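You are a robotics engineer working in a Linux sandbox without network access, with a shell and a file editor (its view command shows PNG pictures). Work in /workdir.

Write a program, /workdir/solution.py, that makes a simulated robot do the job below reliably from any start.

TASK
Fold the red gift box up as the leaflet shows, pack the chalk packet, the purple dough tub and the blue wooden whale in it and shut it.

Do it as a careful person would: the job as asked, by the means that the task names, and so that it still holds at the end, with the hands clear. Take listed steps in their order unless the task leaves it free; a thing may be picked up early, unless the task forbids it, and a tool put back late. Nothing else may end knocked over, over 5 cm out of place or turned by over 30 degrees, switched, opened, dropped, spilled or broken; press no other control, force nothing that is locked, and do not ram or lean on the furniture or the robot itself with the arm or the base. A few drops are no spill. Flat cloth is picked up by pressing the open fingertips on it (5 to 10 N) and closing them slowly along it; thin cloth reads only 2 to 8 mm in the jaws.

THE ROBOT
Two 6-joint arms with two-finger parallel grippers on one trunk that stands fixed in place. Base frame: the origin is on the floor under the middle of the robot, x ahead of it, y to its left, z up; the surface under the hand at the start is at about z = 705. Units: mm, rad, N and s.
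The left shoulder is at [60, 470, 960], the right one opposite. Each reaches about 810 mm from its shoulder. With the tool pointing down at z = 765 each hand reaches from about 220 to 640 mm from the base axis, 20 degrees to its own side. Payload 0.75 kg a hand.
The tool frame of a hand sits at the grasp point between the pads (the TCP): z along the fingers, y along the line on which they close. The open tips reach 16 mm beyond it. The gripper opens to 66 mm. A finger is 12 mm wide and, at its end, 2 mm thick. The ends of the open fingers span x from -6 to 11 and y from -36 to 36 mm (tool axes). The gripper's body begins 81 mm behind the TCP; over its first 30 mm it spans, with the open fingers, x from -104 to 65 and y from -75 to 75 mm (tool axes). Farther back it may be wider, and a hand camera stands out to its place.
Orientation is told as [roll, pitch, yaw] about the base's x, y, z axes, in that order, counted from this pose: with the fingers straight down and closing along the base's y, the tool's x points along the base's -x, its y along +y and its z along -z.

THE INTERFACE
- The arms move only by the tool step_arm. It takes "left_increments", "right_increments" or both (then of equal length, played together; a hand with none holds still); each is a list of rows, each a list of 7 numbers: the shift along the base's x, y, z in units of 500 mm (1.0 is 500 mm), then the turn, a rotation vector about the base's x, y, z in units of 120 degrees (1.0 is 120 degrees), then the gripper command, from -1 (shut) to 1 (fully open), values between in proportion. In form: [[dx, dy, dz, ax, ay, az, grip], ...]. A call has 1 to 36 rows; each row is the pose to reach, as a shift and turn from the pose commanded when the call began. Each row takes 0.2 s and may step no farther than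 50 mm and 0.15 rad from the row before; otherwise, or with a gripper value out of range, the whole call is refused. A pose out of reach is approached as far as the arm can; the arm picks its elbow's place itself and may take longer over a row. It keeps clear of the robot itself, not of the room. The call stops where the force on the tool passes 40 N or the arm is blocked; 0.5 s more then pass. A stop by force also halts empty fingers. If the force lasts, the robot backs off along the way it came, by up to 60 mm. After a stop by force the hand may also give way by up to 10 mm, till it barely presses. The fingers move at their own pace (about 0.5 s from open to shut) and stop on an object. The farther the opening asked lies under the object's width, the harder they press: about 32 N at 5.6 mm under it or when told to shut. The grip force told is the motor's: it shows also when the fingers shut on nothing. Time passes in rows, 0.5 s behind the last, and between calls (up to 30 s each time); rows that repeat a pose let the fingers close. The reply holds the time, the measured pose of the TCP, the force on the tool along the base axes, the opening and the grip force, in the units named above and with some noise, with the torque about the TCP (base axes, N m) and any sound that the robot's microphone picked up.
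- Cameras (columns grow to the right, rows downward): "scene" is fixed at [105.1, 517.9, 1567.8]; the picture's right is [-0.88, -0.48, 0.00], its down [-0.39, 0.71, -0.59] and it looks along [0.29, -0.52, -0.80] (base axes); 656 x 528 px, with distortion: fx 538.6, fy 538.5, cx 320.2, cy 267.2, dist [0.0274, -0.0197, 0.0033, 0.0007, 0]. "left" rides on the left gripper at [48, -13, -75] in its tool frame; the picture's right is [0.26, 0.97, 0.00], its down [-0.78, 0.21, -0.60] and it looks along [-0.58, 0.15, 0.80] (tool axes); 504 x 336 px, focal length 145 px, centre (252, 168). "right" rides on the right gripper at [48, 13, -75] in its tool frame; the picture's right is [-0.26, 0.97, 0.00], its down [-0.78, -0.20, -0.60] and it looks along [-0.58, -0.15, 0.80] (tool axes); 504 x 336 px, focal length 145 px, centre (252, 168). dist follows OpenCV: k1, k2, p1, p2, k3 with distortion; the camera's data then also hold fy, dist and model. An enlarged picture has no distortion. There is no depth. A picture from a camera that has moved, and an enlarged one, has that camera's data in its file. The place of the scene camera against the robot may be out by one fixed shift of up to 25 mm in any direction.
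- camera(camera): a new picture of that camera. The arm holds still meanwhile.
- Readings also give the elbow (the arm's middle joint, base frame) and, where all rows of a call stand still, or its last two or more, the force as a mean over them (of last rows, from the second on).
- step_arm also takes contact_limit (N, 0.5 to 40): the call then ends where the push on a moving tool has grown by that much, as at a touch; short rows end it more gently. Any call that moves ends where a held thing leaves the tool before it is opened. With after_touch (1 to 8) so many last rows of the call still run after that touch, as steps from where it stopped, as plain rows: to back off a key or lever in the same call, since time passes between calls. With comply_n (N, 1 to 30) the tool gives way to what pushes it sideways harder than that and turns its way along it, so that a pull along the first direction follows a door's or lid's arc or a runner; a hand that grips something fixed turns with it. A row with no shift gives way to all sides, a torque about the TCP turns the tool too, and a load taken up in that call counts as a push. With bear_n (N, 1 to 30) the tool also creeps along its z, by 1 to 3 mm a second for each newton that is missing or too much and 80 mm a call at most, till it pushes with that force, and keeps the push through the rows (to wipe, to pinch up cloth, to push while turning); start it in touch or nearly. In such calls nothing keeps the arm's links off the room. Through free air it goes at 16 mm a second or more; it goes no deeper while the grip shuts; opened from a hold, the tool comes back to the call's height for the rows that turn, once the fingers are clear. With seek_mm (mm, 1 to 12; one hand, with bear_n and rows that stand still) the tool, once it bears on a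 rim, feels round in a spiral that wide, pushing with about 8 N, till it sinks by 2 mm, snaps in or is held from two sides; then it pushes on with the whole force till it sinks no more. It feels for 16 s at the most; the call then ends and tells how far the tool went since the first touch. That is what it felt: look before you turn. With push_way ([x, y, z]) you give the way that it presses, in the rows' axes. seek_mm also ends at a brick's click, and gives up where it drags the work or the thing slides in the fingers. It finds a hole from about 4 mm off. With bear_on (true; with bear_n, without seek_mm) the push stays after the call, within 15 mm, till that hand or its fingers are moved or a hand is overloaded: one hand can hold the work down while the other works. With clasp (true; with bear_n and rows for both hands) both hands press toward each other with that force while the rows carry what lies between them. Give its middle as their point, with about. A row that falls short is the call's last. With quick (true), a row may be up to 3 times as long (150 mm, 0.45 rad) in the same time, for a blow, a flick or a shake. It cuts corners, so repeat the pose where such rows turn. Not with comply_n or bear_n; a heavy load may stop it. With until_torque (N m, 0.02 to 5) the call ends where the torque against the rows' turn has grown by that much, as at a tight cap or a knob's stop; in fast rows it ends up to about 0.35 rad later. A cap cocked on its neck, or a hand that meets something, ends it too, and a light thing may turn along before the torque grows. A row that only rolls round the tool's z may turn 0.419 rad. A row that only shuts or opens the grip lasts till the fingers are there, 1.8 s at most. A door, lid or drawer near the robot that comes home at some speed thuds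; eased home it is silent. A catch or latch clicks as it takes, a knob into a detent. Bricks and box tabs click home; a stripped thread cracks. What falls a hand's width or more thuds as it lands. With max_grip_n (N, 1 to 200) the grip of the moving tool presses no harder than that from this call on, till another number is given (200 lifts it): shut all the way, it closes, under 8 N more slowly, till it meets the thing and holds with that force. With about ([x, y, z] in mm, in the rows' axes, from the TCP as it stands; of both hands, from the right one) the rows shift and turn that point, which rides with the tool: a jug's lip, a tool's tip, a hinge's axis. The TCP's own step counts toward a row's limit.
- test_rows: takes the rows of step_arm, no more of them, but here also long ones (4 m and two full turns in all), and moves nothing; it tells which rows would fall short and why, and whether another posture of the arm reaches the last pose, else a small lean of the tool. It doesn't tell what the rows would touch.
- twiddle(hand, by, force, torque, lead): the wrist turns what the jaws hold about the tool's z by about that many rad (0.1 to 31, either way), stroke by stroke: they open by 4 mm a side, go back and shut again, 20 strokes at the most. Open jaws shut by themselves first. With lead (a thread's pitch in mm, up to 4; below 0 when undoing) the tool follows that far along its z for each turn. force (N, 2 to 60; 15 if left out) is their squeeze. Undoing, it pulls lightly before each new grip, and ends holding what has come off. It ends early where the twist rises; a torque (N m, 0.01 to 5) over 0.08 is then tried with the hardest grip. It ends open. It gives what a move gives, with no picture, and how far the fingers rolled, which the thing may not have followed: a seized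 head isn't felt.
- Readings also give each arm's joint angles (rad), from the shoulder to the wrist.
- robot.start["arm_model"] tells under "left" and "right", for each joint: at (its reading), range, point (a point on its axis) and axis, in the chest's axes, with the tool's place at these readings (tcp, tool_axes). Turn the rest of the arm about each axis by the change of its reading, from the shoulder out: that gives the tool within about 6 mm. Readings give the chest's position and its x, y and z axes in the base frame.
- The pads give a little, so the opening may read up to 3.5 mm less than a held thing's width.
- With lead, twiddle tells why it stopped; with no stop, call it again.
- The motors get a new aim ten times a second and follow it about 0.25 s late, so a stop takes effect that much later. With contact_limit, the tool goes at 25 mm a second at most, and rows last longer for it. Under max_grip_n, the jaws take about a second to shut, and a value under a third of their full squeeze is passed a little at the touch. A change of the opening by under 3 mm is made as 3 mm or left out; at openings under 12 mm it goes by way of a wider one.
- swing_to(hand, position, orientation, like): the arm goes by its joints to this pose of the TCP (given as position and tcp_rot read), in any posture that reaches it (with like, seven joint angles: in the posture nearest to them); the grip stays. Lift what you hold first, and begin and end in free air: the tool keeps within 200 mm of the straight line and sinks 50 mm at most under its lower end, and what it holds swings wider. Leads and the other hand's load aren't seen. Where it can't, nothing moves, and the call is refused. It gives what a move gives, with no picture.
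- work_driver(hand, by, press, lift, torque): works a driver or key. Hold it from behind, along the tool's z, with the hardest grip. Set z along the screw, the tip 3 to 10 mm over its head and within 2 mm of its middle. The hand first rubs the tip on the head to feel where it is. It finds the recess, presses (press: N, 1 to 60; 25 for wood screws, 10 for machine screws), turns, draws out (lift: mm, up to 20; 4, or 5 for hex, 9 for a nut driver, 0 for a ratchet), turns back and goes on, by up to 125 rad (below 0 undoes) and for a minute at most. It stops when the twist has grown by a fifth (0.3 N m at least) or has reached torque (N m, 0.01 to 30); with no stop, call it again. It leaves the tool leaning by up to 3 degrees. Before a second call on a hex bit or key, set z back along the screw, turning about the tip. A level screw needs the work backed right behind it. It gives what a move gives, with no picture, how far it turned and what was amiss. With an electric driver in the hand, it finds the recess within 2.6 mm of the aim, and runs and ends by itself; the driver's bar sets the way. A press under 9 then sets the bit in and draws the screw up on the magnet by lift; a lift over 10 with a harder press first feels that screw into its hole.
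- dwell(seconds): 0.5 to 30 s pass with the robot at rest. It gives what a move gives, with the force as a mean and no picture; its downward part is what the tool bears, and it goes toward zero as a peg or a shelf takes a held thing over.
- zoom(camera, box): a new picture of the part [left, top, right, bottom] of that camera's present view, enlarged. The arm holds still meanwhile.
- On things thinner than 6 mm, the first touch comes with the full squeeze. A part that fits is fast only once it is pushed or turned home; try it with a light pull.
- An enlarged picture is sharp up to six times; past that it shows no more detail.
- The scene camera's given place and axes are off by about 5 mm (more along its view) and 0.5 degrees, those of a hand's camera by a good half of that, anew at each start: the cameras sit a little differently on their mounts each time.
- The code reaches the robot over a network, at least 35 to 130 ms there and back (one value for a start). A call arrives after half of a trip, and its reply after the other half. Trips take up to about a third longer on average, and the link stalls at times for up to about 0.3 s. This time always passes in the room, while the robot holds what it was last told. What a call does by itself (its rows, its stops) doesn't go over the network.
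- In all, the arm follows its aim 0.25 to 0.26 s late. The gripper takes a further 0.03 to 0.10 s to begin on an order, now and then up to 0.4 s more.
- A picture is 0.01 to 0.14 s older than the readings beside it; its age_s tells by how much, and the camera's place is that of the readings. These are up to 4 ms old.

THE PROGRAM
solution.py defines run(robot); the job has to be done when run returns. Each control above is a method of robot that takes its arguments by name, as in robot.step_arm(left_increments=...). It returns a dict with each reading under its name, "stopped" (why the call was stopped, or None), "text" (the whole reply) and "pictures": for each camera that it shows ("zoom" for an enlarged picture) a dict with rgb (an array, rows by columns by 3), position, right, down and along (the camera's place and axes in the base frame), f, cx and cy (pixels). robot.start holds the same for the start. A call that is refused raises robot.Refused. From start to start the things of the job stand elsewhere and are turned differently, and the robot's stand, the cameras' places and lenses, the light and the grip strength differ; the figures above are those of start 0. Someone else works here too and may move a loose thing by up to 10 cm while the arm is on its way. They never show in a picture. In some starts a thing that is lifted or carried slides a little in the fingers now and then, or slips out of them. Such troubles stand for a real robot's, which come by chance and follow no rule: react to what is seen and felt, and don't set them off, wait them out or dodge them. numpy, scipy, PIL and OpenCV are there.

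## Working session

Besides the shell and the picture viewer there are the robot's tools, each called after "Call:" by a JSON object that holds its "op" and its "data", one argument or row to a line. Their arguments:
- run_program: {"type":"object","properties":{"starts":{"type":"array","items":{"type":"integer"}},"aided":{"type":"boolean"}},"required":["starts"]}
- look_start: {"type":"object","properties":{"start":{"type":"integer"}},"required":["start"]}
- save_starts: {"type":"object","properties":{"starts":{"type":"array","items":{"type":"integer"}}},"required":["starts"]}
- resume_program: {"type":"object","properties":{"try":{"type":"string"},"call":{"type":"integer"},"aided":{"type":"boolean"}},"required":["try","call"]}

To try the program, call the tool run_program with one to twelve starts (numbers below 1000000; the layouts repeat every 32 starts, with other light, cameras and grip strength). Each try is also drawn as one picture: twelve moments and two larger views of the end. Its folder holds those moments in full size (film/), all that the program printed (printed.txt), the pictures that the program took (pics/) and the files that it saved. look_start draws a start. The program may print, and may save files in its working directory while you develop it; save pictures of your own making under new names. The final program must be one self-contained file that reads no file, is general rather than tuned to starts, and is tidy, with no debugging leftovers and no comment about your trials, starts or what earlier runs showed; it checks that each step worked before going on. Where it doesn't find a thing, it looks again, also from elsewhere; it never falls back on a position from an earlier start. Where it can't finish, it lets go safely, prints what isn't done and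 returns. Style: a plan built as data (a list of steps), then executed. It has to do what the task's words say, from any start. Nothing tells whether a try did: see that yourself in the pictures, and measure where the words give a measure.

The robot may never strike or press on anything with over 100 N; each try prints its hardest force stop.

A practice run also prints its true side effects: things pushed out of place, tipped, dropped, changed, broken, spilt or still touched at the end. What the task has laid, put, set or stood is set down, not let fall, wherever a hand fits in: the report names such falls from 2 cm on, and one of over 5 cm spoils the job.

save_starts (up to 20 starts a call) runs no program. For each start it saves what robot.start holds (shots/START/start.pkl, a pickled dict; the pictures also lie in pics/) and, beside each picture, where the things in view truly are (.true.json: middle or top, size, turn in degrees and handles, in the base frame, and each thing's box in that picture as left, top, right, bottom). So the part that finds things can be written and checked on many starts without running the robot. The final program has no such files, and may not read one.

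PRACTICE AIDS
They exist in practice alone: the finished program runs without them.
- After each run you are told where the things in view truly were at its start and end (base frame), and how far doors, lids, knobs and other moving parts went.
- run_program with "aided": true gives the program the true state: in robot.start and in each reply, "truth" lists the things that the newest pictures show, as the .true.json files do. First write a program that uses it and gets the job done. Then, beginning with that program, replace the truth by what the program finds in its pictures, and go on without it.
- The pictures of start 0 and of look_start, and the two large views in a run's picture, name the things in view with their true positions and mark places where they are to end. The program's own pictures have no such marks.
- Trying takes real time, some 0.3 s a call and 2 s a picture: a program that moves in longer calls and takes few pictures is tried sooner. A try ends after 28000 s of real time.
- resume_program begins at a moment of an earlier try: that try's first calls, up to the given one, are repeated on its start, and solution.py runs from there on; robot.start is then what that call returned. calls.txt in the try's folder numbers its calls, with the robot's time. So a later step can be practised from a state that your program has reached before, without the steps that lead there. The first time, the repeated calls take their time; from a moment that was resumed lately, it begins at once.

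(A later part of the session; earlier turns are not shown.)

```bash
cd /workdir; ./brief.sh 130 10
```

```text
#### 130_start100
10@457 ls: |e2.1 84/84
11@471 rtfwo: >506,248,138 fw=41/47 |e0.5 ~ {told 0 0.98 fw=90 iw=102 lbe=77 lfe=90 ls=89 rbe=71 rfe=90 rs=89 wt=77 @496,245,706 y138 t0} fw=92/90,wt=81/77,iw=95/102 >554,282,138 wt=77/77,iw=95/102 |e0.9 [549 ['heard: click, click']] wt=85/91,iw=95/88
12@554 rlw: >557,603,151 . |e1.1 30/35 . |e1.0 92/94 95/94
13@610 llw: |e1.0 44/1 14/1 |e1.1 46/1 . |e0.8 42/1 . |e1.1 44/1 . |e1.1 45/1 . |e1.1 43/0 . |e1.1 43/0 . |e1.1 42/0 . |e1.1 47/0 16/0 {FAILED it has not worked in several tries} {lbe=77 lfe=90 ls=89 rbe=70 rlw=93 wt=90 @580,585,706 y153 t0}
#### 130_start13
10@512 rs: |e2.2 87/86
11@526 rtfwo: >498,352,165 wt=45/31,iw=37/43 >480,354,165 wt=45/31,iw=37/43 |e0.6 {miss 8} {told 2 0.90 iw=70 lbe=73 lfe=83 ls=84 rbe=80 rfe=85 rs=86 wt=36 @466,347,707 y165 t0} fw=55/?,wt=37/36 |e0.7 {miss 7} ~ {told 2 0.90 iw=71 lbe=72 lfe=83 ls=84 rbe=80 rfe=85 rs=86 wt=36 @467,352,707 y165 t0} fw=54/?,wt=65/36 |e0.6 {miss 5} ~ ~ {told 2 0.89 iw=71 lbe=72 lfe=83 ls=84 rbe=80 rfe=85 rs=86 wt=37 @468,353,706 y166 t0} fw=55/?,wt=38/37 |e0.6 {miss 6} ~ {told 2 0.90 iw=71 lbe=72 lfe=83 ls=84 rbe=80 rfe=85 rs=86 wt=36 @467,358,707 y166 t0} fw=55/?,wt=37/36 |e0.5 {miss 6} ~ ~ {told 2 0.90 iw=71 lbe=72 lfe=83 ls=84 rbe=80 rfe=84 rs=86 wt=37 @466,362,707 y166 t0} fw=55/?,wt=38/37 |e0.5 {miss 6} ~ ~ {told 2 0.90 iw=71 lbe=72 lfe=83 ls=84 rbe=80 rfe=85 rs=86 wt=36 @466,365,707 y166 t0} fw=54/?,wt=65/36 >495,353,166 wt=64/36 >476,355,166 wt=66/36 |e0.6 {miss 6} ~ {told 2 0.90 iw=71 lbe=72 lfe=83 ls=84 rbe=80 rfe=85 rs=86 wt=36 @462,349,707 y166 t0} fw=54/?,wt=64/36 |e0.6 {miss 7} ~ {told 2 0.89 iw=71 lbe=72 lfe=83 ls=84 rbe=80 rfe=85 rs=86 wt=36 @463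,353,707 y166 t0} fw=54/?,wt=65/36 {FAILED it has not worked in several tries} {iw=71 lbe=72 lfe=83 ls=84 rbe=80 rfe=85 rs=86 wt=36 @463,353,707 y166 t0}
#### 130_start18
10@517 rs: |e0.6 83/83
11@535 rtfwo: |e1.7 {miss 4} ~ ~ [557 ['heard: click, click']] [558 row 2 40 N] . |e1.7 wt=85/90,iw=95/89
12@575 llw: >347,320,-179 . |e1.1 45/0 14/0 |e1.1 48/0 14/0 |e1.1 46/0 12/0 |e1.1 46/0 13/0 |e1.1 47/0 15/0 |e1.1 46/0 15/0 |e1.1 47/0 15/0 |e1.1 47/0 16/0 |e1.1 47/0 16/0 {FAILED it has not worked in several tries} {lbe=72 ls=89 rbe=77 @378,313,707 y176 t0}
#### 130_start20
10@444 ls: |e2.1 83/83
11@461 rtfwo: >368,311,166 wt=45/38 |e1.1 ~ {told 0 0.99 fw=90 iw=106 lbe=76 lfe=90 ls=88 rbe=74 rfe=90 rs=88 wt=72 @357,309,706 y165 t0} fw=92/90,wt=81/72,iw=95/106 |e1.2 [516 ['heard: click, click']] iw=95/90
12@521 rlw: >401,446,180 . |e1.1 ~ 28/31 . |e1.0 95/95 .
13@577 llw: |e0.9 39/1 12/1 |e1.1 44/0 13/0 |e1.1 44/0 13/0 |e0.8 44/0 13/0 |e0.8 44/0 . |e0.6 43/0 . >399,374,525 43/0 |e1.1 42/0 . |e1.1 41/0 . |e1.1 42/0 . {FAILED it has not worked in several tries} {lbe=76 ls=89 rbe=73 rlw=94 @412,374,707 y163 t0}
#### 130_start34
10@430 rs: |e2.1 86/86
11@445 rtfwo: >489,338,149 wt=45/34 |e0.4 {miss 6} ~ ~ ~ {told 0 0.98 fw=90 iw=108 lbe=73 lfe=90 ls=88 rbe=79 rfe=90 rs=88 wt=71 @491,330,706 y150 t0} fw=91/90,wt=81/71,iw=95/108 >549,318,496 REJS0.75 wt=80/42,iw=95/67 |e0.5 REJl0.35 fw=70/55,wt=81/42,iw=95/67 {told 2 0.91 fw=54 iw=67 lbe=73 lfe=83 ls=84 rbe=79 rfe=84 rs=86 wt=42 @549,312,707 y135 t0} fw=53/54,wt=65/42 >488,340,150 wt=66/42 |e0.5 {miss 4} ~ ~ ~ {told 2 0.90 iw=70 lbe=73 lfe=83 ls=84 rbe=79 rfe=85 rs=86 wt=42 @485,333,706 y151 t0} fw=55/?,wt=63/42 |e0.5 {miss 6} {told 2 0.90 iw=70 lbe=73 lfe=84 ls=84 rbe=78 rfe=85 rs=86 wt=42 @482,336,707 y151 t0} fw=55/?,wt=64/42 |e0.5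 {miss 4} ~ ~ {told 2 0.90 iw=70 lbe=73 lfe=84 ls=84 rbe=78 rfe=85 rs=86 wt=42 @484,339,707 y151 t0} fw=54/?,wt=64/42 >443,387,166 wt=67/41 |e0.4 {miss 5} ~ {told 2 0.91 iw=70 lbe=72 lfe=84 ls=84 rbe=78 rfe=85 rs=86 wt=41 @445,381,707 y166 t0} fw=55/?,wt=64/41 >423,389,166 wt=63/41 |e0.5 {miss 5} ~ {told 2 0.91 iw=70 lbe=72 lfe=84 ls=84 rbe=78 rfe=85 rs=86 wt=42 @422,384,707 y166 t0} fw=55/?,wt=64/42 |e0.6 {miss 5} ~ {told 2 0.91 iw=71 lbe=72 lfe=84 ls=84 rbe=78 rfe=85 rs=86 wt=41 @422,384,707 y166 t0} fw=54/?,wt=64/41 {FAILED it has not worked in several tries} {iw=71 lbe=72 lfe=84 ls=84 rbe=78 rfe=85 rs=86 wt=41 @422,384,707 y166 t0}
#### 130_start5
10@373 rs:
11@373 rtfwo: |e1.1 {miss 5} {told 2 0.93 fw=51 iw=56 lbe=70 lfe=80 ls=81 rbe=77 rfe=83 rs=85 wt=41 @416,141,706 y-176 t0} fw=48/51,wt=64/41,iw=68/56 |e1.2 ~ [426 ['heard: click, click']] [427 row 2 42 N] . |e1.2 iw=95/90
12@445 llw: >397,471,-177 . |e1.1 45/0 . |e1.1 46/0 . |e1.1 47/0 . |e1.1 48/0 . |e1.1 47/0 . |e1.1 46/0 . |e1.1 47/1 . |e1.1 47/0 . |e1.1 48/0 . {FAILED it has not worked in several tries} {lbe=70 lfe=90 ls=89 rbe=77 @439,470,707 y180 t0}
#### 130_start60
10@515 rs: >393,616,157 . |e1.6 85/85
11@543 rtfwo: >355,419,170 . >334,427,172 . |e0.4 {miss 6} ~ ~ [598 ['heard: click, click']] . |e0.5 wt=85/91,iw=95/88
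12@616 llw: >415,399,174 . |e1.1 49/0 15/0 |e1.1 47/0 16/0 |e1.1 46/0 16/0 |e1.1 47/0 17/0 |e1.1 45/0 17/0 |e1.1 47/0 16/0 |e1.0 46/0 16/0 |e0.9 46/0 16/0 |e0.9 46/0 15/0 {FAILED it has not worked in several tries} {lbe=72 ls=89 @443,396,706 y167 t0}
#### 130_start8
10@441 ls: |e2.1 83/83
11@457 rtfwo: >422,373,164 wt=45/34 |e0.6 {miss 6} {told 2 0.93 fw=53 iw=56 lbe=76 lfe=82 ls=83 rbe=74 rfe=83 rs=84 wt=40 @422,354,706 y164 t0} fw=51/?,wt=66/40,iw=68/56 >423,372,164 wt=65/40,iw=68/56 |e0.7 {miss 6} ~ {told 2 0.91 iw=69 lbe=76 lfe=82 ls=83 rbe=74 rfe=83 rs=84 wt=40 @419,369,707 y165 t0} fw=53/?,wt=65/40 |e0.6 {miss 8} ~ ~ {told 2 0.92 iw=70 lbe=76 lfe=82 ls=83 rbe=74 rfe=83 rs=84 wt=40 @417,369,707 y165 t0} fw=53/?,wt=66/40 |e0.6 {miss 7} {told 2 0.91 iw=70 lbe=76 lfe=82 ls=83 rbe=74 rfe=83 rs=84 wt=40 @410,369,707 y165 t0} fw=53/?,wt=65/40 |e0.6 {miss 7} ~ {told 2 0.91 iw=70 lbe=76 lfe=82 ls=83 rbe=74 rfe=83 rs=84 wt=41 @405,368,707 y165 t0} fw=53/?,wt=65/41 |e0.6 {miss 9} ~ ~ {told 2 0.92 iw=70 lbe=76 lfe=82 ls=83 rbe=74 rfe=83 rs=84 wt=41 @402,367,707 y166 t0} fw=53/?,wt=65/41 >464,346,510 wt=63/41 |e0.8 {miss 6} ~ {told 2 0.91 iw=70 lbe=76 lfe=82 ls=83 rbe=74 rfe=83 rs=84 wt=40 @460,345,706 y151 t0} fw=53/?,wt=65/40 |e0.9 {miss 6} ~ {told 2 0.91 iw=70 lbe=75 lfe=82 ls=83 rbe=74 rfe=83 rs=84 wt=40 @459,346,707 y151 t0} fw=53/?,wt=65/40 {FAILED it has not worked in several tries} {iw=70 lbe=75 lfe=82 ls=83 rbe=74 rfe=83 rs=84 wt=40 @459,346,707 y151 t0}
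```

```bash
cd /workdir; cat src/i_skills.py
```

```text
# ---------------------------------------------------------------- the steps of folding

class Step:
    """A step of the plan. It has several variants; for each, tracks gives the poses of the hands that it needs."""

    variants, tries, moving = (1, -1), 4, ()

    def tracks(self, job, variant):
        return {job.left: self.poses(job.box, variant)}

    def eases(self, job, places, which):
        """How easy each variant would be with the box at these places."""
        return np.array([places.ease(self.tracks(job, variant), which, self.moving) for variant in self.variants])

    def will_do(self, job):
        """Whether the work can go on although the last try has not quite got there."""
        return False


class Bend(Step):
    """A step that is done once a panel is seen to stay at its goal."""

    def __init__(self, panel, goal, slack=10):
        self.panel, self.goal, self.slack = panel, goal, slack
        self.name = f'fold the {panel}'

    def bend(self, box):
        return box.bends[self.panel]

    def done(self, job):
        return self.bend(job.box) >= self.goal

    def will_do(self, job):
        return self.bend(job.box) >= self.goal - self.slack


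def plant(hand, pose, grip, aside=np.zeros(3)):
    """Set the fingertips down on the card."""
    if hand.fly(raised(shifted(pose, aside), 68), raised(pose, 8), within=1.2):
        raise Failed('the hand met something on its way down')
    hand.play([raised(pose, h) for h in (5, 3, 1.5, 0.5, 0, 0, 0, 0)], [0, 0, 0, 0, 0, 5, 11, 14], max_grip_n=grip)


def bear(hand, poses, force, **options):
    """Run through the poses while pressing the card to the table."""
    force = min(force, hand.most_push)
    stopped = hand.play(poses, force - 3, bear_n=force, push_way=[0, 0, -1], **options)
    if stopped and force > PIN:
        hand.most_push = force - 2      # with this arm's friction, so hard a push trips the force stop
    return stopped


def let_spring_back(job, section):
    """Ease the jaws open round a flap and lift them off it."""
    hand = job.left
    e, h, roll = section.inner_tip(hand)
    gaps = np.linspace(hand.gap, OPEN, 2 + int((OPEN - hand.gap) / 9))
    rolls = np.linspace(roll, max(roll - 15, 15), len(gaps))
    hand.play([jaws(section.pose(e, h + 3, *at), told) for *at, told in
               zip([roll, roll, *rolls, rolls[-1]], [gaps[0], gaps[0], *gaps, OPEN], [hand.goal[2]] * 3 + [*gaps])])
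    if e < -14:
        hand.move(raised(hand.goal, 65))
        return
    # The card may cling to a fingertip that is near the crease. Rolling the hand back pries it off.
    for roll in (3, -15, -25):
        hand.move(section.pose(e, h + 5, min(roll + 20, rolls[-1]), OPEN), section.pose(e - 1, h + 7 - roll * 1.1, roll, OPEN))
        hand.move(raised(hand.goal, 70))
        if fit_box(job.box, hand.view(), [6, 6, 2, 0.3, 0.3, 2], job.doubts)[2] > 0.35:
            return


class Crease(Bend):
    """One finger pins the card beside a crease while the other lifts the flap, a little farther with each stroke."""

    tries = 9

    def __init__(self, panel, goal, flap, most, inmost, slack=10, hold=30):
        super().__init__(panel, goal, slack)
        self.flap, self.most, self.inmost, self.hold = flap, most, inmost, hold

    def course(self, box):
        return self.flap.course(max(0.0, self.bend(box)) + (self.panel == 'front wall'), self.most, self.inmost)

    def poses(self, box, flip):
        section, (anchor, course) = box.section(self.panel, flip), self.course(box)
        gap = self.flap.jaw_gap(*course[0], anchor)
        closing = np.linspace(OPEN, gap, 3 + int(max(0, OPEN - gap) / 8))
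        poses = [jaws(section.pose(anchor, CARD, SQUARE, max(gap, told)), told) for told in closing]
        for bend, roll in course[:1] * 2 + course + course[-1:] * 2:
            gap = max(CARD, self.flap.jaw_gap(bend, roll, anchor))
            poses.append(jaws(section.pose(anchor, CARD, roll, gap), max(0, gap - 8)))
        return poses

    def tracks(self, job, flip):
        """The coming stroke, and the last one."""
        return {job.left: self.poses(job.box, flip)[::4] + self.poses(job.box.bent({self.panel: self.goal - 15}), flip)[-1:]}

    def lift_by_edge(self, hand, section, anchor, course):
        """A low flap hangs on the pad by friction alone. A light grip spares the pinning finger; the arm's pull adds to it."""
        rolls, gaps = [roll for _, roll in course], [self.flap.jaw_gap(*at, anchor) for at in course]
        pose = section.pose(anchor, CARD, rolls[0], OPEN)
        plant(hand, pose, 6.5, 14 * section.out)
        bear(hand, [pose] * 3, PIN)
        e, _, roll = section.inner_tip(hand)
        trim = rolls[0] - roll
        closing = np.arange(OPEN, gaps[0] + min(0, anchor - e) - 13, -3.3)
        bear(hand, [jaws(section.pose(anchor, CARD, rolls[0] + trim, max(gaps[0] + anchor - e, told)), told)
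                    for told in (OPEN, *closing, closing[-1])], PIN)
        if hand.squeeze > 2:
            rows = [(2.5, rolls[0], gaps[0]), (5, rolls[0], gaps[0]), *zip(np.linspace(6, 10, len(course)), rolls, gaps)]
            bear(hand, [jaws(section.pose(anchor - pull, CARD, roll, gap), gap - 10)
                        for pull, roll, gap in np.add(rows + rows[-1:], (0, trim, hand.gap - gaps[0]))], PIN)

    def perform(self, job, flip):
        hand = job.left
        job.look_before(hand, self.poses(job.box, flip)[0])
        section, (anchor, course) = job.box.section(self.panel, flip), self.course(job.box)
        first, peak = course[0][0], course[-1][0]
        if peak - course[-1][1] < SLIDES and first < 30:
            self.lift_by_edge(hand, section, anchor, course)
        else:
            poses, grip = self.poses(job.box, flip), 11 if peak > 120 else 8
            plant(hand, poses[0], grip, 14 * section.out)
            bear(hand, poses, 1.9 * grip)
        if peak >= self.most:
            job.session.call('dwell', seconds=self.hold)
        job.expect({self.panel: max(first, set_after(peak))}, 15)
        let_spring_back(job, section)
        job.expect({ear: job.box.bends[ear] for ear in offspring(self.panel)[1:] if 'ear' in ear}, 8)
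        if self.panel == 'front wall':
            job.lock({'wall top': 45, 'inner wall': 37})    # from above, three bends in a row can't be told apart


class RaiseTop(Bend):
    """The outer finger slides under the inner wall, pinches the narrow wall top by its far crease, and rolls it up."""

    tries, ANCHOR = 6, -18
    # How far that fingertip has come in since the pinch, and its height over the pinning one.
    ARC = np.array([(0, -2.2), (0.7, -1.9), (1.2, -0.7), (2, 0.6), (3, 1.9), (4.3, 3.1), (5.8, 4), (7.3, 4.5), (9, 4.6)])

    def __init__(self, panel, goal):
        super().__init__(panel, goal)
        self.strokes = 0

    def done(self, job):
        """One stroke may bend the inner wall instead, which looks the same."""
        return self.strokes >= 2 and super().done(job)

    def rolling(self, section, gap):
        tips = between_rows(self.ARC, 2) * (-1, 1) + (gap, 0)
        return [jaws(section.pose(self.ANCHOR - 4, CARD, min(24, heading(tip)), np.linalg.norm(tip)), 0) for tip in tips]

    def poses(self, box, flip):
        section = box.section('wall top', flip)
        under = zip([SQUARE, SQUARE, 0, 4, 8, 10, 10, 8, 5, 2, -2, -5], [OPEN, OPEN, *np.linspace(62, 29, 10)])
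        return [section.pose(self.ANCHOR, CARD, *at) for at in under] + self.rolling(section, 25)[::16]

    def perform(self, job, flip):
        hand = job.left
        job.look_before(hand, self.poses(job.box, flip)[0])
        section, (*under, pinch, _) = job.box.section('wall top', flip), self.poses(job.box, flip)
        plant(hand, under[0], 12, 18 * section.out)
        if not bear(hand, under + [jaws(pinch, told) for told in (25, 21, 17, 13, 0, 0, 0)], PIN) and hand.gap > 13:
            poses = self.rolling(section, hand.gap)
            bear(hand, poses[:1] * 2 + poses[:4], 26, max_grip_n=14)
            self.strokes += not bear(hand, poses[4:] + poses[-1:] * 2, 26, max_grip_n=25)
        job.expect({'wall top': 48}, 15)
        let_spring_back(job, section)
        job.lock({'inner wall': job.box.bends['inner wall']})


class SweepEar(Bend):
    """Turn an ear inward, round a finger that stands in the corner."""

    grip, push, hold, back_to, rest = 12, 19, 0.5, 7, 72

    def poses(self, box, flip):
        return ear_poses(box, self.panel, flip)

    def stroke(self, hand, poses):
        return hand.path([poses[0], poses[0], *poses, (None, None, poses[-1][2] - 4), (None,)], swivel=0.08)

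    def perform(self, job, flip):
        hand, side = job.left, PANELS[self.panel][0]
        job.look_before(hand, self.poses(job.box, flip)[0])
        poses = self.poses(job.box, flip)
        plant(hand, poses[0], self.grip)
        bear(hand, self.stroke(hand, poses), self.push)
        job.session.call('dwell', seconds=self.hold)
        off = hand.pose()[0] - poses[-1][0] + 4 * Z
        hand.move((poses[-1][0] + off,), (None,), *[shifted(pose, off) for pose in poses[:self.back_to - 1:-1]], swivel=0.12)
        hand.move(raised(hand.goal, 70))
        job.expect({self.panel: self.rest}, 20)
        job.expect({side: job.box.bends[side]}, 7)


class TuckEar(SweepEar):
    """Draw a back ear on past square, so that the back wall will rise behind it."""

    grip, push, hold, back_to, rest = 30, 16, 30, 2, 92

    def poses(self, box, flip):
        return tuck_poses(box, self.panel, flip)

    def stroke(self, hand, poses):
        return poses[:1] * 2 + poses + poses[-1:] * 2


def front_bends(wall, top, inner, rest):
    """The bends of the front wall and the two panels on it, and of the sides and ears that it takes in."""
    return ({name: rest for name in PANELS if name.endswith(('side', 'front ear'))}
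            | {'front wall': wall, 'wall top': top, 'inner wall': inner})


def inner_wall_point(wall, over, far):
    """(e, h) from the front crease of a point on the outside of the inner wall, which is bent over against the front wall."""
    return (np.array([0, CARD / 2]) + 51 * toward(wall)[:2] + 7 * toward(wall + min(85, 0.62 * over))[:2]
            + far * toward(wall + over)[:2] + CARD / 2 * toward(wall + over - 90)[:2])


class RollIn(Step):
    """While one hand pins the lid, the other pushes the front wall up to the ears and folds its inner wall down over them.

    Then it draws the two tabs into the floor, and presses them home from above."""

    name, tries = 'roll the front wall over the ears and click it home', 8
    # The flip, how far back the lid is pinned, and the lean of the hand that does so.
    variants = [(flip, *pin) for flip in (1, -1) for pin in ((170, 10), (210, 30), (255, 50))]
    # How much of the push the outer finger gives, its tip's height, the roll and the gap.
    FOLD = [(1, 38, 0, OPEN), (1, 41, -15, OPEN), (1, 41, -29, OPEN), (1, 41, -29, 48), (1, 41, -11, 43),
            (0.8, 40, -2, 42), (0.5, 37, 8, 38), (0.2, 29, 10, 32), (0, 19, 8, 27)]
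    # The inner fingertip's height and the gap. The finger rises, which helps the tabs over the floor.
    SQUEEZE = [(16, 22), (19, 16), (22, 12), (24, 12)]
    STATES = [front_bends(*bends) for bends in ((89.5, 85, 95, 89.5), (86, 80, 62, 89), (55, 52, 68, 83), (51, 48, 42, 82))]

    def __init__(self):
        self.doubled, self.presses = False, 0

    def poses(self, box, flip, beyond=9.0):
        """Down behind the wall, and through the fold with a push aimed so far beyond it; or just round a doubled wall."""
        section, wall = box.section('front wall', flip), box.bends['front wall']
        fold = [(1 - share * beyond, *rest) for share, *rest in self.FOLD]
        outside, top = 51 * cosd(wall) + 9, 51 * sind(wall)
        rows = ([(16, 85, 0, OPEN), (16, 45, 0, OPEN), (16, 20, 0, OPEN), fold[-1]] if wall > 75
                else [(outside - 3, 90, 8, OPEN), (outside, top - 6, 8, OPEN), *fold])
        return [section.pose(*row, 1) for row in rows]

    def tracks(self, job, variant):
        flip, far, lean = variant
        back = heading(job.box.axes[:, 1])
        axes = tool(back + 180, back, lean)
        return {job.left: self.poses(job.box, flip)[1:],
                job.right: [(job.box.at(0, far, CARD) - TIP * axes[:, 2], axes, OPEN)]}

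    def done(self, job):
        return job.session.clicks >= 2 and self.presses > 0

    def will_do(self, job):
        return self.doubled and job.box.bends['front wall'] > 82

    def draw_home(self, hand, section):
        """Squeeze the two walls together, then slide down them with a lighter grip."""
        for h, gap in self.SQUEEZE:
            hand.move(jaws(section.pose(2 - gap, h, 8, gap), max(0, gap - 12)), (None,), step=2, max_grip_n=200)
        hand.move(jaws(section.pose(-8.5, 24, 0, 10), 0), (None,), step=2, swivel=0.05)
        hand.move(jaws(section.pose(-8.5, 24, -4, 10), 0), (None,), (None,), max_grip_n=14)
        bear(hand, [hand.goal] * 12, 27)
        hand.reckon(27)

    def roll(self, job, variant):
        hand, flip, sprung = job.left, variant[0], job.box.bends['front wall'] <= 75
        if sprung:
            job.session.clicks, (pin,) = 0, self.tracks(job, variant)[job.right]
            job.approach(job.right, raised(pin, 70))
            plant(job.right, pin, 8)
            bear(job.right, [pin] * 3, 14)
        job.look_before(hand, job.box.section('front wall', flip).pose(-30, 20, 0, OPEN))
        section, poses = job.box.section('front wall', flip), self.poses(job.box, flip)
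        hand.fly(raised(poses[0], 10), poses[0], within=1.5)
        stopped = hand.move(*poses[1:3], (None,), step=3, max_grip_n=16)
        short = np.clip(section.inner_tip(hand)[0] + hand.gap - 1, 0, 12) if sprung else 0
        stopped = stopped or hand.move(*self.poses(job.box, flip, 9 + short)[2:], (None,), step=3, swivel=0.05)
        if sprung:
            job.right.move(raised(job.right.goal, 60), step=10)
        if not stopped and hand.gap < 33:
            self.draw_home(hand, section)
        self.doubled, self.presses = hand.gap < 10.5, 0
        hand.move(jaws(raised(hand.goal, 3), OPEN), (None,), (None,), (None,), max_grip_n=200)
        hand.move(raised(hand.goal, 80), step=10)
        job.park(job.right)

    def pressing(self, job):
        """Both fingertips on the top of the doubled wall."""
        poses = [Section(job.box.section('front wall').point(-6, 57), job.box.axes[:, 0], Z, flip).pose(0, 0, 0, OPEN, 0)
                 for flip in (1, -1)]
        pose = max(poses, key=lambda pose: ease_of(job.left, job.room, *stacked([pose])))
        return shifted(pose, -2.5 * pose[1][:, 0])

    def press(self, job):
        hand = job.left
        job.look_before(hand, raised(self.pressing(job), -40))
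        pose = self.pressing(job)
        plant(hand, pose, 8)
        bear(hand, [pose] * 10, 30)
        hand.move(raised(pose, 60), step=10)
        self.presses += 1

    def perform(self, job, variant):
        self.press(job) if self.doubled and self.presses < 2 else self.roll(job, variant)
        if job.session.clicks >= 2:
            self.doubled = True
            job.lock(self.STATES[0])
        else:
            self.doubled &= job.tell_apart(job.overview(60, np.array([0, 180]), 400), self.STATES, 7)[0] is self.STATES[0]
            job.lock({'inner wall': job.box.bends['inner wall']})


def lid_point(wall, lid, far):
    """(e, h) from the back crease of a point on the outside of the lid, this far from its own crease."""
    return (np.array([0, CARD / 2]) + 51 * toward(wall)[:2] + far * toward(wall + lid)[:2]
            + CARD / 2 * toward(wall + lid - 90)[:2])


class RaiseLid(Bend):
    """One hand tips the box by its front wall, so that the other can get under the lid and stand it up."""

    variants = [(holder, flip, lean, slide) for holder, leans, slides in (('left', (0,), (0, 60, 120)), ('right', (-35, 0, 35), (0,)))
                for flip in (1, -1) for lean in leans for slide in slides]
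    # The box's tilt, the share of its slide toward the lifting hand, and that hand's e and h.
    COURSE = np.array([(20, 0, 215, 68), (20, 0, 160, 68), (8, 0, 158, 70), (-4, 0, *lid_point(23, 12, 118)),
                       (-6, 0.15, *lid_point(35, 19, 118)), (-6, 0.45, *lid_point(50, 28, 118)),
                       (-6, 0.75, *lid_point(63, 37, 118)), (-6, 1, *lid_point(76, 45, 118))])

    def hold(self, box, variant, tilt, share):
        _, flip, lean, slide = variant
        front = box.section('front wall', flip)
        pose = leaned(front.pose(-3.4, 14, 0, 0, 0), front.point(-3.4, 14), turn(front.out, lean))
        return shifted(leaned(pose, front.point(1.5, 0), turn(box.axes[:, 0], tilt)), -front.out * share * slide)

    def tracks(self, job, variant):
        holder, lifter = (job.left, job.right)[::1 if variant[0] == 'left' else -1]
        back = job.box.section('back wall')
        axes = tool(heading(back.out) + 180, heading(back.out), 62)
        rows = between_rows(self.COURSE, 6)
        return {holder: [self.hold(job.box, variant, 0, 0)] + [self.hold(job.box, variant, *row[:2]) for row in rows],
                lifter: [(back.point(e + share * variant[3], h) - TIP * axes[:, 2], axes, 40)
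                         for _, share, e, h in [(0, 0, 228, 68), *rows]]}

    def perform(self, job, variant):
        holder, lifter = self.tracks(job, variant)
        job.park(lifter)
        job.look_before(holder, self.hold(job.box, variant, 0, 0))
        holding, lifting = self.tracks(job, variant).values()
        job.take_wall(holder, holding[0], 25)
        back = job.box.axes[:, 1]
        job.approach(lifter, raised(shifted(lifting[0], 10 * back), 50))
        lifter.fly(lifting[0], within=3)
        holder.play([self.hold(job.box, variant, tilt, 0) for tilt in (*np.linspace(0, 20, 8), 20)])
        if not play_together({holder: holding[1:] + holding[-1:], lifter: lifting[1:] + lifting[-1:]}):
            job.session.call('dwell', seconds=30)
            lifter.play(lifting[:18:-2])
        lifter.move(shifted(lifter.goal, 80 * back))
        holder.move(self.hold(job.box, variant, 0, 1))
        job.leave_wall(holder)
        job.box = job.box.placed(*job.box.at(0, variant[3])[:2], job.box.yaw)
        job.expect({'back wall': 45}, 15)
        job.expect({'lid': 13}, 5)
        job.park(job.right)
```

```bash
cd /workdir; cat x_trace.py x_rtrace.py x_ct.py; cat src/f_fold.py src/m_plan.py; awk '/== mark 575/,0' runs/130_start18/log.txt | head -30 | cut -c1-200; awk '/== mark 521/,0' runs/130_start20/log.txt | head -40 | cut -c1-200; diff <(sed -n '/def lift_by_edge/,/def perform/p' old_i_skills.py) <(sed -n '/def lift_by_edge/,/def perform/p' src/i_skills.py)
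```

```text
def trace(j,names,section=None,pics=False):
    base=Session.call
    def call(s,name,**kw):
        r=base(s,name,**kw)
        if name in('step_arm','swing_to') and DEV.get('trace',1):
            h=j.left
            if fingertips(h.pose())[2]>705+70: return r
            sec=section or j.box.section('front wall');T=DEV['truth'];b=T['box']
            p,R=h.pose();tip=sec.local(fingertips((p,R)))
            log(' ',DEV['calls'],name[:2],'tips',tip.round(),'in %.1f %.1f r%.0f'%sec.inner_tip(h),'gap %.1f sq %.0f'%(h.gap,h.squeeze),'F',np.round(h.reading('ft_force')),' '.join('%s=%.0f'%(short(k),T[k]['now']) for k in names if k in DEV['fresh']),'@%d,%d,%d t%d'%(*b['centre'],b['tilt']),'STOP'*bool(r['stopped']))
            if pics: base(s,'camera',camera='scene')
        return r
    Session.call=call
_perf0=RollIn.perform
def _perf(s,j,v):
    base=Session.call
    trace(j,('front wall','wall top','inner wall','left front ear','right front ear'))
    try: _perf0(s,j,v)
    finally: Session.call=base
RollIn.perform=_perf
_mv0=Hand.move
def _mv(h,*w,**o):
    if DEV.get('each') and len(w)>6:
        for x in w:
            st=_mv0(h,x,**o)
            if st: return st
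    else: return _mv0(h,*w,**o)
Hand.move=_mv
def ctrace(j,name):
    base=Session.call
    def call(s,nm,**kw):
        r=base(s,nm,**kw)
        if nm=='step_arm':
            h=j.left
            if fingertips(h.pose())[2]>705+40: return r
            T=DEV['truth'];tb=truebox();sec=tb.section(name,DEV.get('flip',1))
            log('   ',DEV['calls'],'in %.1f %.1f r%.0f'%sec.inner_tip(h),'gap %.1f/%.0f sq %.0f'%(h.gap,(kw['left_increments'][-1][6]+1)*33,h.squeeze),'F',np.round(h.reading('ft_force')),'%.0f'%T[name]['now'],'@%.0f,%.0f t%d'%(*tb.origin[:2],T['box']['tilt']),'STOP'*bool(r['stopped']))
        return r
    Session.call=call
_bear0=bear
def bear(hand,poses,force,**o):
    n=DEV.get('split') or len(poses)
    for i in range(0,len(poses),n):
        st=_bear0(hand,poses[i:i+n],force,**o)
        if st: return st
# ---------------------------------------------------------------- folding

TAPER = 0.093       # the pads lean apart behind their tips by this much per mm
SQUARE = -1.5       # roll at which one tip is on the card and the other just over the table
FLUSH = -2.4        # roll at which both touch
FULL_ROLL = 47.0
SLIDES = 42.0       # a flap bent this much more than the roll slides up the pad
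PIN = 21.0          # force that pins the card (N)


def set_after(peak):
    """The bend that a crease keeps once it has been bent this far."""
    return max(0.0, 0.6 * (peak - 17))


class Flap:
    """A panel seen along its crease. A narrow strip between two creases may come before it and takes half the bend."""

    def __init__(self, length, strip=0.0):
        self.length, self.strip = length, strip

    def point(self, bend, share=1.0):
        """The point of its outer face at this share of its length."""
        along, normal = np.array([cosd(bend), sind(bend)]), np.array([sind(bend), -cosd(bend)])
        root = self.strip * np.array([cosd(bend / 2), sind(bend / 2)]) + (0, CARD / 2)
        return root + share * self.length * along + CARD / 2 * normal

    def jaw_gap(self, bend, roll, anchor):
        """The gap at which the outer finger meets it while the inner one stands at anchor."""
        across, up = np.array([cosd(roll), sind(roll)]), np.array([-sind(roll), cosd(roll)])
        edge, normal = self.point(bend) - (anchor, CARD), np.array([sind(bend), -cosd(bend)])
        return edge @ (across - TAPER * up) if bend < roll + 85 else (edge @ normal) / (across @ normal)

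    def course(self, bend, most, inmost):
        """Where the inner finger stands, and the (bend, roll) by which the outer one lifts it as far as it can.

        A low flap's edge sticks on the pad and rises with the roll; a steep one slides and can be shut in the jaws."""
        e, h = self.point(bend)
        anchor = max(inmost, e - TAPER * h - OPEN + 4)
        roll = FLUSH if bend < 6 else SQUARE
        held_at, course = (self.point(bend) - (anchor, CARD)) @ (-sind(roll), cosd(roll)), [(bend, roll)]
        while bend - roll < SLIDES and roll < FULL_ROLL and bend < most:
            bend += 3
            edge = self.point(bend) - (anchor, CARD)
            roll = min(FULL_ROLL, heading(edge) - math.degrees(math.asin(held_at / np.linalg.norm(edge))))
            course.append((bend, roll))
        while bend - roll >= SLIDES and bend < most:
            bend = min(most, bend + 5)
            roll = min(roll + 3.5, FULL_ROLL, heading(self.point(bend, 0.75) - (anchor, CARD)))
            course.append((bend, roll))
        return anchor, course


def ear_poses(box, name, flip, most=140):
    """One finger stands inside the corner, where it backs the side, and the other sweeps the ear round against it."""
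    side, _, out, _ = PANELS[name]
    inward, ahead = -box.axes @ PANELS[side][2], box.axes @ out
    anchor = np.array([17.0, -30.0])
    foot = box.at(PANELS[side][1][0], PANELS[name][1][1], CARD) + anchor[0] * inward + anchor[1] * ahead
    overhang = 50 * cosd(box.bends[side]) - 30 * sind(min(0, box.bends[name]))
    swings = np.arange(25, 70)
    clear = anchor[0] - (OPEN + 4) * sind(swings) + 19 * cosd(swings) < -overhang - 8
    first = swings[np.argmax(clear)] if clear.any() else swings[-1]
    tips = [anchor + OPEN * np.array([-sind(first), cosd(first)])]
    for bend in np.linspace(0, most, 15):
        radius = 28 + 4 * bend / 140
        tips.append(radius * np.array([sind(bend), cosd(bend)]) + CARD / 2 * np.array([-cosd(bend), sind(bend)]))
    return [Section(foot, unit(u * inward + v * ahead), box.axes[:, 2], flip).pose(0, 0, 3.5, min(OPEN, math.hypot(u, v)))
            for u, v in tips - anchor]


def tuck_poses(box, name, flip, most=121):
    """One finger stands on the back wall, and the other draws the ear in toward it."""
    side, _, out, _ = PANELS[name]
    inward, ahead = -box.axes @ PANELS[side][2], box.axes @ out
    anchor = np.array([72.0, 25.0])
    foot = box.at(PANELS[side][1][0], PANELS[name][1][1], CARD) + anchor[0] * inward + anchor[1] * ahead
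    tips = [40 * np.array([sind(bend), cosd(bend)]) for bend in np.linspace(22, most, 14)]
    return [Section(foot, unit(u * inward + v * ahead), box.axes[:, 2], flip).pose(0, 0, 5, math.hypot(u, v))
            for u, v in tips - anchor]

# ---------------------------------------------------------------- the plan

def make_plan(box):
    """The steps in the leaflet's order. The flap is creased less than the wings, since its spring holds the lid shut."""
    sides = ('right', 'left') if box.axes[0, 0] > 0 else ('left', 'right')
    side, wing = Flap(51.5), Flap(43)
    return [
        *[Crease(f'{name} side', 72, side, most=160, inmost=-25) for name in sides],
        *[SweepEar(f'{name} {end} ear', 58) for end in ('front', 'back') for name in sides],
        Crease('inner wall', 34, Flap(50.5), most=95, inmost=-3, hold=0.5),
        RaiseTop('wall top', 43),
        Crease('front wall', 45, Flap(58), most=92, inmost=-23),
        *[Crease(f'{name} side', 79, side, most=97, inmost=-30) for name in sides],
        RollIn(),
        *[Crease(f'{name} lid wing', 90, wing, most=160, inmost=-30, slack=4) for name in sides],
        Crease('lid flap', 60, wing, most=118, inmost=-30, slack=6, hold=0.5),
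        *[TuckEar(f'{name} back ear', 86, slack=4) for name in sides],
        RaiseLid('back wall', 30),
        Pack(CHALK, (-34, 0), 90),
        Pack(TUB, (34, 39), 90),
        Pack(WHALE, (33, -19), 0),
        Shut(),
    ]


== mark 575 12 fold the left lid wing t1184
 move [ 387.  200. -179.] [ 347.  320. -179.] 7
  l 578 0.99  385,200/-179 [5 4 1] wt=85/90 iw=95/89 
  S 589 0.97  344,321/-179 [5 4 0] wt=85/90 iw=95/89 
 try 1 ease 1.1 0.0 69.0
  l 592 1.00  346,321/-179 [6 4 1] 
  S 603 0.98  350,320/-179 [6 4 0] llw=45/0 
  S 606 0.95  349,320/-179 [6 4 1] llw=14/0 
 try 1 ease 1.1 45.0 160.0
  l 609 0.94  351,323/-178 [8 6 3] llw=40/0 
  S 619 0.98  355,319/-179 [6 4 0] llw=48/0 
  S 622 0.94  355,319/-179 [7 4 1] llw=14/0 
 try 1 ease 1.1 48.0 160.0
  l 625 0.89  357,322/-179 [9 7 4] llw=44/0 
  S 635 0.98  358,320/179 [6 4 0] llw=46/0 
  S 638 0.95  359,321/179 [6 4 1] llw=12/0 
 try 1 ease 1.1 46.0 160.0
  l 641 0.91  360,323/179 [8 6 3] llw=42/0 
  S 655 0.98  361,319/179 [6 4 0] llw=46/0 
  S 658 0.95  361,320/179 [6 4 1] llw=13/0 
 try 1 ease 1.1 46.0 160.0
  l 661 0.91  363,322/179 [8 7 3] llw=42/0 
  S 673 0.98  366,318/178 [6 4 0] llw=47/0 
  S 676 0.97  365,319/178 [6 5 0] llw=15/0 
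 try 1 ease 1.1 47.0 160.0
  l 679 0.93  368,321/179 [8 7 3] llw=42/0 
  S 689 0.98  370,318/177 [6 4 0] llw=46/0 
  S 692 0.96  369,320/178 [6 5 0] llw=15/0 
 try 1 ease 1.1 46.0 160.0
  l 695 0.93  372,322/178 [8 7 3] llw=42/0 
== mark 521 12 fold the right lid wing t1145
 move [361. 306. 165.] [401. 446. 180.] 8
  l 524 0.97  361,303/165 [ 6 -6  0] iw=95/90 
  S 537 0.98  399,442/-179 [ 6 -5  0] iw=95/90 
 try 1 ease 1.1 0.0 69.0
  l 540 0.97  396,444/-179 [ 4 -3  1] 
  call 550 step_arm row 3 the held thing left the tool; C=M 
  S 555 0.97  402,441/-178 [ 5 -4  1] rlw=28/31 
  S 558 0.99  401,442/-178 [ 4 -3  1] 
 try 1 ease 1.0 28.0 160.0
  l 561 0.98  399,443/-178 [ 3 -3  1] 
  S 574 0.97  405,443/-178 [ 5 -5  1] rlw=95/95 
  S 577 0.99  405,445/-178 [ 5 -3  1] 
== mark 577 13 fold the left lid wing t1275
 try 1 ease 0.9 0.0 69.0
  l 580 1.00  406,443/-178 [ 6 -6  1] 
  S 591 0.93  407,442/-178 [ 5 -5  1] llw=39/1 
  S 594 0.89  408,441/-178 [ 6 -7  1] llw=12/1 
 try 1 ease 1.1 39.0 160.0
  l 597 0.94  408,444/-178 [ 6 -4  2] llw=34/1 
  S 612 0.96  412,440/-178 [ 5 -5  1] llw=44/0 
  S 615 0.88  412,439/-178 [ 6 -6  1] llw=13/0 
 try 1 ease 1.1 44.0 160.0
  l 618 0.94  414,442/-178 [ 7 -3  3] llw=39/0 
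  S 629 0.96  419,439/-178 [ 5 -5  1] llw=44/0 
  S 632 0.89  420,437/-178 [ 6 -7  1] llw=13/0 
 try 1 ease 0.8 44.0 160.0
  l 635 0.92  421,440/-178 [ 8 -4  3] llw=39/0 
  S 650 0.95  425,437/-179 [ 5 -5  1] llw=44/0 
  S 653 0.89  426,435/-179 [ 6 -7  1] llw=13/0 
 try 1 ease 0.8 44.0 160.0
  l 656 0.93  427,439/-179 [ 7 -3  3] llw=38/0 
  S 670 0.93  432,437/179 [ 5 -5  1] llw=44/0 
  S 673 0.98  433,434/179 [ 6 -8  1] 
 try 1 ease 0.6 44.0 160.0
  l 676 0.92  434,438/-179 [ 7 -4  2] llw=39/0 
  S 687 0.93  438,437/179 [ 5 -5  1] llw=43/0 
  S 690 1.00  438,434/179 [ 5 -7  1] 
 move [439. 434. 180.] [399. 374. 525.] 4
  l 693 0.99  439,437/179 [ 6 -4  2] 
```

```bash
cd /workdir; cat src/l_job.py
```

```text
# ---------------------------------------------------------------- the job

class Job:
    """The two hands, and what is known of the box, the presents and the room."""

    def __init__(self, robot):
        self.session = Session(robot)
        self.left, self.right = Hand(self.session, 'left'), Hand(self.session, 'right')
        self.box = self.room = None
        self.doubts = {}        # how far each bend may be off (degrees)
        self.places = {}        # where each present was last seen, and its yaw
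        self.surveyed = False   # whether the box has been seen whole since it was last touched

    # ---- getting about

    @property
    def safe_height(self):
        return max(TABLE + 50, self.box.top if self.box else 0) + 45

    def over(self, hand, pose):
        return hand.arm.pulled_in(raised(pose, max(0, self.safe_height - fingertips(pose)[2])))

    def approach(self, hand, pose):
        """Bring an empty hand to a pose from above."""
        if fingertips(hand.pose())[2] < self.safe_height - 10:
            hand.move(self.over(hand, hand.goal))
        if hand.gap < OPEN - 2:
            hand.move((None, None, OPEN), (None,), (None,), max_grip_n=200)
        hand.swing(self.over(hand, pose))
        if fingertips(pose)[2] < self.safe_height and hand.fly(hand.arm.pulled_in(pose)):
            raise Failed('the hand met something on its way down')

    def park(self, hand):
        spot = np.array([330, 1.1 * hand.arm.shoulder[1], TABLE + 320])
        if np.linalg.norm(hand.pose()[0] - spot) > 40:
            self.approach(hand, (spot, DOWN))

    def make_way_for(self, hand):
        self.park(self.right if hand is self.left else self.left)

    def look_at(self, hand, point, yaws, distance, slants=()):
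        self.approach(hand, lookout(hand, self.room, point, yaws, distance, slants))

    # ---- keeping track of the box

    def expect(self, bends, doubt):
        self.box = self.box.bent(bends)
        self.doubts |= dict.fromkeys(bends, doubt)

    def lock(self, bends):
        """Take note of creases that can no longer move."""
        self.box = self.box.bent(bends)
        self.doubts = {name: doubt for name, doubt in self.doubts.items() if name not in bends}

    def refit(self, box, cam, spread, least_share):
        """Fit the box to a picture, and keep the result if enough of its edges bear it out."""
        box, covariance, share = fit_box(box, cam, spread, self.doubts)
        if share > least_share:
            self.box = box
            left = np.maximum(2.5, 1.5 * np.sqrt(np.diag(covariance)[6:]))
            self.doubts = {name: min(doubt, new, 8) for (name, doubt), new in zip(self.doubts.items(), left)}
        return share > least_share

    def rescan(self, box, cam, fresh, least_share):
        """Search a picture for bends that have just changed, given with their doubts, and then fit the whole box."""
        for name, doubt in fresh.items():
            box = fit_box(box, cam, [4, 4, 1, 0.2, 0.2, 1.5], {other: 3 for other in self.doubts if other != name})[0]
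            box = box.bent({name: scan_bend(box, cam, name, doubt)})
        return self.refit(box, cam, [4, 4, 2, 0.3, 0.3, 1.5], least_share)

    def survey(self):
        """Find the box and its bends from high above it, looking wider and from elsewhere if need be."""
        fresh, yaws = {name: doubt for name, doubt in self.doubts.items() if doubt > 10}, np.array([0, 180])
        for reach, swivel, turned, distance in ((40, 10, 0, 420), (160, 40, 0, 460), (260, 180, 70, 460), (260, 180, -70, 460)):
            cam = self.overview(reach, turned + yaws, distance, [*fresh] if reach < 100 else [])
            box = locate_box(self.box, cam, reach, self.box.yaw + np.arange(-swivel, swivel + 1, 5))[0]
            if self.rescan(box, cam, fresh, 0.8 - reach / 1500):
                break
        else:
            raise Failed('the box is not to be seen')
        # From any one view, a low panel at the box's side may look flatter than it is.
        low = {name: self.box.bends[name] for name in fresh if PANELS[name][2][0] and self.box.bends[name] < 60}
        unsure = {name: doubt for name, doubt in fresh.items() if self.doubts[name] > 5 or reach > 100 or name in low}
        if unsure:
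            self.rescan(self.box, self.overview(40, yaws + 50, 330, [*unsure], 1), unsure, 0.7)
            self.box = self.box.bent({name: max(bend, self.box.bends[name]) for name, bend in low.items()})
        self.box, self.surveyed = self.box.placed(*self.box.origin[:2], self.box.yaw), True

    def overview(self, reach, yaws, distance, panels=(), across=0):
        """A picture of the box, from over its middle or from beyond the outer edges of some panels."""
        corners = np.vstack(self.box.corners())
        middle = (corners.min(0) + corners.max(0)) / 2
        if panels:
            outer = np.mean([SAMPLES[name][0].mean(0) + 60 * PANELS[name][2] for name in panels], 0)
            x, y, z = self.box.local(middle)
            point = self.box.at(x + across * (outer[0] - x), min(outer[1], self.box.local(corners)[:, 1].max() + 30), z)
        self.look_at(self.left, point if panels else middle, self.box.yaw + yaws, distance)
        return self.left.view(corners + reach * np.sign(corners - middle) * (1, 1, 0))

    def tell_apart(self, cam, states, doubt):
        """Take the box to be in that one of some states which fits a picture best. Gives it, and the share of edges found."""
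        fits = []
        for bends in states:
            box = locate_box(self.box.bent(bends), cam, 60, self.box.yaw + np.arange(-15, 16, 5))[0]
            fits.append((*fit_box(box, cam, [4, 4, 2, 0.3, 0.3, 1.5], {}), bends))
        box, _, share, bends = max(fits, key=lambda fit: fit[2])
        self.box = box.placed(*box.origin[:2], box.yaw)
        self.expect(bends, doubt)
        return bends, share

    def look_before(self, hand, pose):
        """Look at the box from just above where the hand is going, so that the arm's errors cancel."""
        self.surveyed = False
        self.approach(hand, raised(pose, 110))
        cam = hand.view()
        if not self.refit(self.box, cam, [3, 3, 2, 0.3, 0.3, 0.7], 0.65):
            self.doubts = dict.fromkeys(self.doubts, 10)
            if not self.refit(self.box, cam, [5, 5, 2, 0.3, 0.3, 1.5], 0.5):
                raise Failed('the box is not where it was')

    # ---- keeping track of the presents

    def on_ground(self, place):
        """The point of the box's floor, the tray's floor or the table under a place."""
        return np.r_[place[:2], TABLE + (CARD if self.box.holds(place) else TRAY_FLOOR * self.room.in_tray(place))]

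    def find(self, present):
        """Look for a present where it was last, then farther round, then in the box and in the tray."""
        last = self.places[present.name][0]
        for point, reach, yaws in ((last, 110, (0, 180)), (last, 220, (90, -90)), (self.box.origin, 220, (45, -135)),
                                   (self.room.tray[0], 260, (45, -135))):
            hand, point = self.left if point[1] > 0 else self.right, self.on_ground(point)
            self.make_way_for(hand)
            self.look_at(hand, point, yaws, 200 + reach)
            cam = hand.view(point + block(*[(-reach - 40, reach + 40)] * 2, 0, 0))
            seen = present.find(cam, point, reach, self.room.is_open)
            if seen:
                self.places[present.name] = self.on_ground(seen[0]), seen[1]
                return
        raise Failed(f'the {present.name} is not to be seen')

    # ---- moving the box

    def take_wall(self, hand, pose, force):
        if hand.fly(jaws(shifted(pose, -55 * pose[1][:, 2]), 38), jaws(pose, 38), within=1.5):
            raise Failed('the hand met something on its way down')
        hand.move((None, None, 0), (None,), (None,), max_grip_n=force)
        if not 1 < hand.gap < 14:
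            raise Failed('the hand has missed the wall')

    def leave_wall(self, hand):
        hand.move((None, None, 34), (None,), (None,))
        hand.move(shifted(hand.goal, -60 * hand.goal[1][:, 2]))

    def handles(self, box):
        """Poses by which the box can be moved: holding a side that stands, or else pressing on its floor."""
        sides = [name for name in ('left side', 'right side') if box.bends[name] > 60]
        if not sides:
            return [Section(box.at(0, y), box.axes[:, axis], Z, flip).pose(0, CARD, 0, OPEN, 0)
                    for y, axis in ((40, 0), (40, 1)) for flip in (1, -1)]
        return [box.section(name, flip).pose(*(26 * toward(box.bends[name])[:2]), box.bends[name] - 90, 0, 0)
                for name in sides for flip in (1, -1)]

    def move_box(self, route):
        """Slide the box along the route, as far as one hold can take it. True if that is about all the way."""
        hand = self.left
        tracks = list(zip(*[self.handles(self.box.placed(*place)) for place in route]))

        def range_of(index):
            eases = [float(ease_of(hand, self.room, *stacked(tracks[index][:n + 1]))) for n in range(len(route))]
            clear = self.box.distance(on_hand(BODY, *tracks[index][0][:2])).min() > 5
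            return clear, sum(ease > 0.2 for ease in eases), eases[-1] if eases[-1] > 0.2 else eases[0]

        index = max(range(len(tracks)), key=range_of)
        count = max(2, range_of(index)[1])
        self.look_before(hand, tracks[index][0])
        first = self.handles(self.box)[index]
        track = [shifted(pose, first[0] - tracks[index][0][0]) for pose in tracks[index][:count]]
        if first[2] == OPEN:
            plant(hand, first, 8)
            bear(hand, hand.path([first, *track, track[-1]], step=8), 12)
            hand.move(raised(jaws(hand.pose(), OPEN), 40))
        else:
            self.take_wall(hand, first, 20)
            hand.move(*[raised(pose, 1) for pose in track], (None,), step=12, swivel=0.06)
            self.leave_wall(hand)
        moved = self.box.placed(*route[count - 1])
        self.places |= {name: (moved.at(*self.box.local(place)), yaw + moved.yaw - self.box.yaw)
                        for name, (place, yaw) in self.places.items() if self.box.holds(place)}
        self.box = moved
        return count >= len(route) - 1

    def make_room(self, step, later):
        """Move the box till the hands can do this step, and give the variant that they do most easily."""
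        arrived = True
        for moves in range(6):
            places = Places(self.box, self.room, False)
            eases = step.eases(self, places, [places.here])[:, 0]
            if max(eases) > 0.55 - 0.1 * moves and arrived:
                break
            handles = self.handles(self.box)
            route = find_route(self.box, self.room, [{self.left: [pose]} for pose in handles], handles[0][2] < OPEN,
                               [partial(other.eases, self) for other in (step, *later[:7])])
            if len(route) < 2:
                break
            arrived = self.move_box(route)
            self.survey()
        if max(eases) < -0.3:
            raise Failed('there is no place where the hands can do it')
        return step.variants[int(np.argmax(eases))]

    # ---- getting to know the place

    def calibrate(self, hand, first, point, box, trust):
        pictures = [first]
        for pose in calibration_poses(hand.arm, point):
            if is_clear(self.room, pose):
                hand.fly(pose)
                pictures.append(hand.picture())
        box, agreeing = calibrate(hand.arm, pictures, box, trust)
        hand.goal = (*hand.pose(), OPEN)
        return box, agreeing, pictures

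    def find_blank(self):
        """Find the flat blank, and learn the left arm's errors from it. Gives the pictures taken."""
        for x, y, yaw in ((400, 280, 0), (400, 280, 180), (380, 100, 90), (380, 480, -90)):
            point = np.array([x, y, TABLE])
            self.look_at(self.left, point, (yaw,), 460)
            first = self.left.picture()
            box, cover = locate_box(Box(point, np.eye(3)), self.left.arm.camera(first), 280, np.arange(0, 360, 6))
            if cover > 0.4:
                point = np.clip(box.origin, (350, 250, 0), (450, 400, TABLE))
                box, agreeing, pictures = self.calibrate(self.left, first, point, box, 40)
                if agreeing >= 4:
                    self.box = box
                    return pictures
        raise Failed('the flat box is not to be seen')

    def find_presents(self):
        """Find the tray and what lies in it. Gives the tray and the pictures taken."""
        hand, pictures, point = self.right, [], np.array([420, -150, TABLE + TRAY_FLOOR])
        for yaw, reach in ((90, 260), (90, 200), (-90, 260), (0, 260), (180, 260)):
            self.look_at(hand, point, (yaw,), 440)
            pictures.append(hand.picture(point + block((-reach, reach), (-reach, reach), 0, 0)))
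            cam = hand.arm.camera(pictures[-1])
            tub = TUB.find(cam, point, reach)
            if tub and np.linalg.norm(tub[0] - point) < 40:
                found = {present: present.find(cam, tub[0], 125) for present in (CHALK, TUB, WHALE)}
                if all(found.values()):
                    self.places = {present.name: place for present, place in found.items()}
                    return find_tray(cam, tub[0]), pictures
            point = tub[0] if tub else point
        raise Failed('the presents are not to be seen')

    def look_round(self):
        self.park(self.right)
        pictures = self.find_blank()
        for y, yaw in ((420, 0), (130, 0), (480, -90)):
            self.look_at(self.left, np.array([520, y, TABLE]), (yaw,), 440)
            pictures.append(self.left.picture())
        cams = [self.left.arm.camera(picture) for picture in pictures]
        self.survey()
        self.park(self.left)
        end = min((self.box.at(0, y) for y in (-110, 230)), key=lambda point: point[1])
        self.look_at(self.right, end, (90, -90), 420)
        pictures = self.calibrate(self.right, self.right.picture(), end, self.box, 5)[2]
        tray, more = self.find_presents()
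        self.room = Room(cams + [self.right.arm.camera(picture) for picture in pictures + more], self.box, tray)
        self.park(self.right)

    # ---- working through the plan

    def let_go(self):
        """Open both hands and lift them clear."""
        for hand in (self.left, self.right):
            if fingertips(hand.pose())[2] < self.safe_height - 10:
                if hand.gap > 25 and hand.squeeze > 4:
                    hand.touch(fingertips(hand.pose())[2] - TABLE)
                hand.move(jaws(hand.pose(), min(OPEN, hand.gap + 20)), (None,), (None,), max_grip_n=200)
                hand.move(self.over(hand, hand.goal))
        self.park(self.right)

    def carry_out(self, step, later):
        """Try a step till it is seen to be done."""
        tries, mishaps, trouble = 0, 0, Failed('it has not worked in several tries')
        while True:
            if not self.surveyed:
                self.survey()
            spent = tries >= step.tries or mishaps > 4
            if step.done(self) or spent and step.will_do(self):
                return
            if spent:
                raise trouble
            try:
                variant = self.make_room(step, later)
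                self.surveyed = False
                step.perform(self, variant)
                tries += 1
            except Failed as why:
                mishaps, trouble, self.surveyed = mishaps + 1, why, False
                self.let_go()
```

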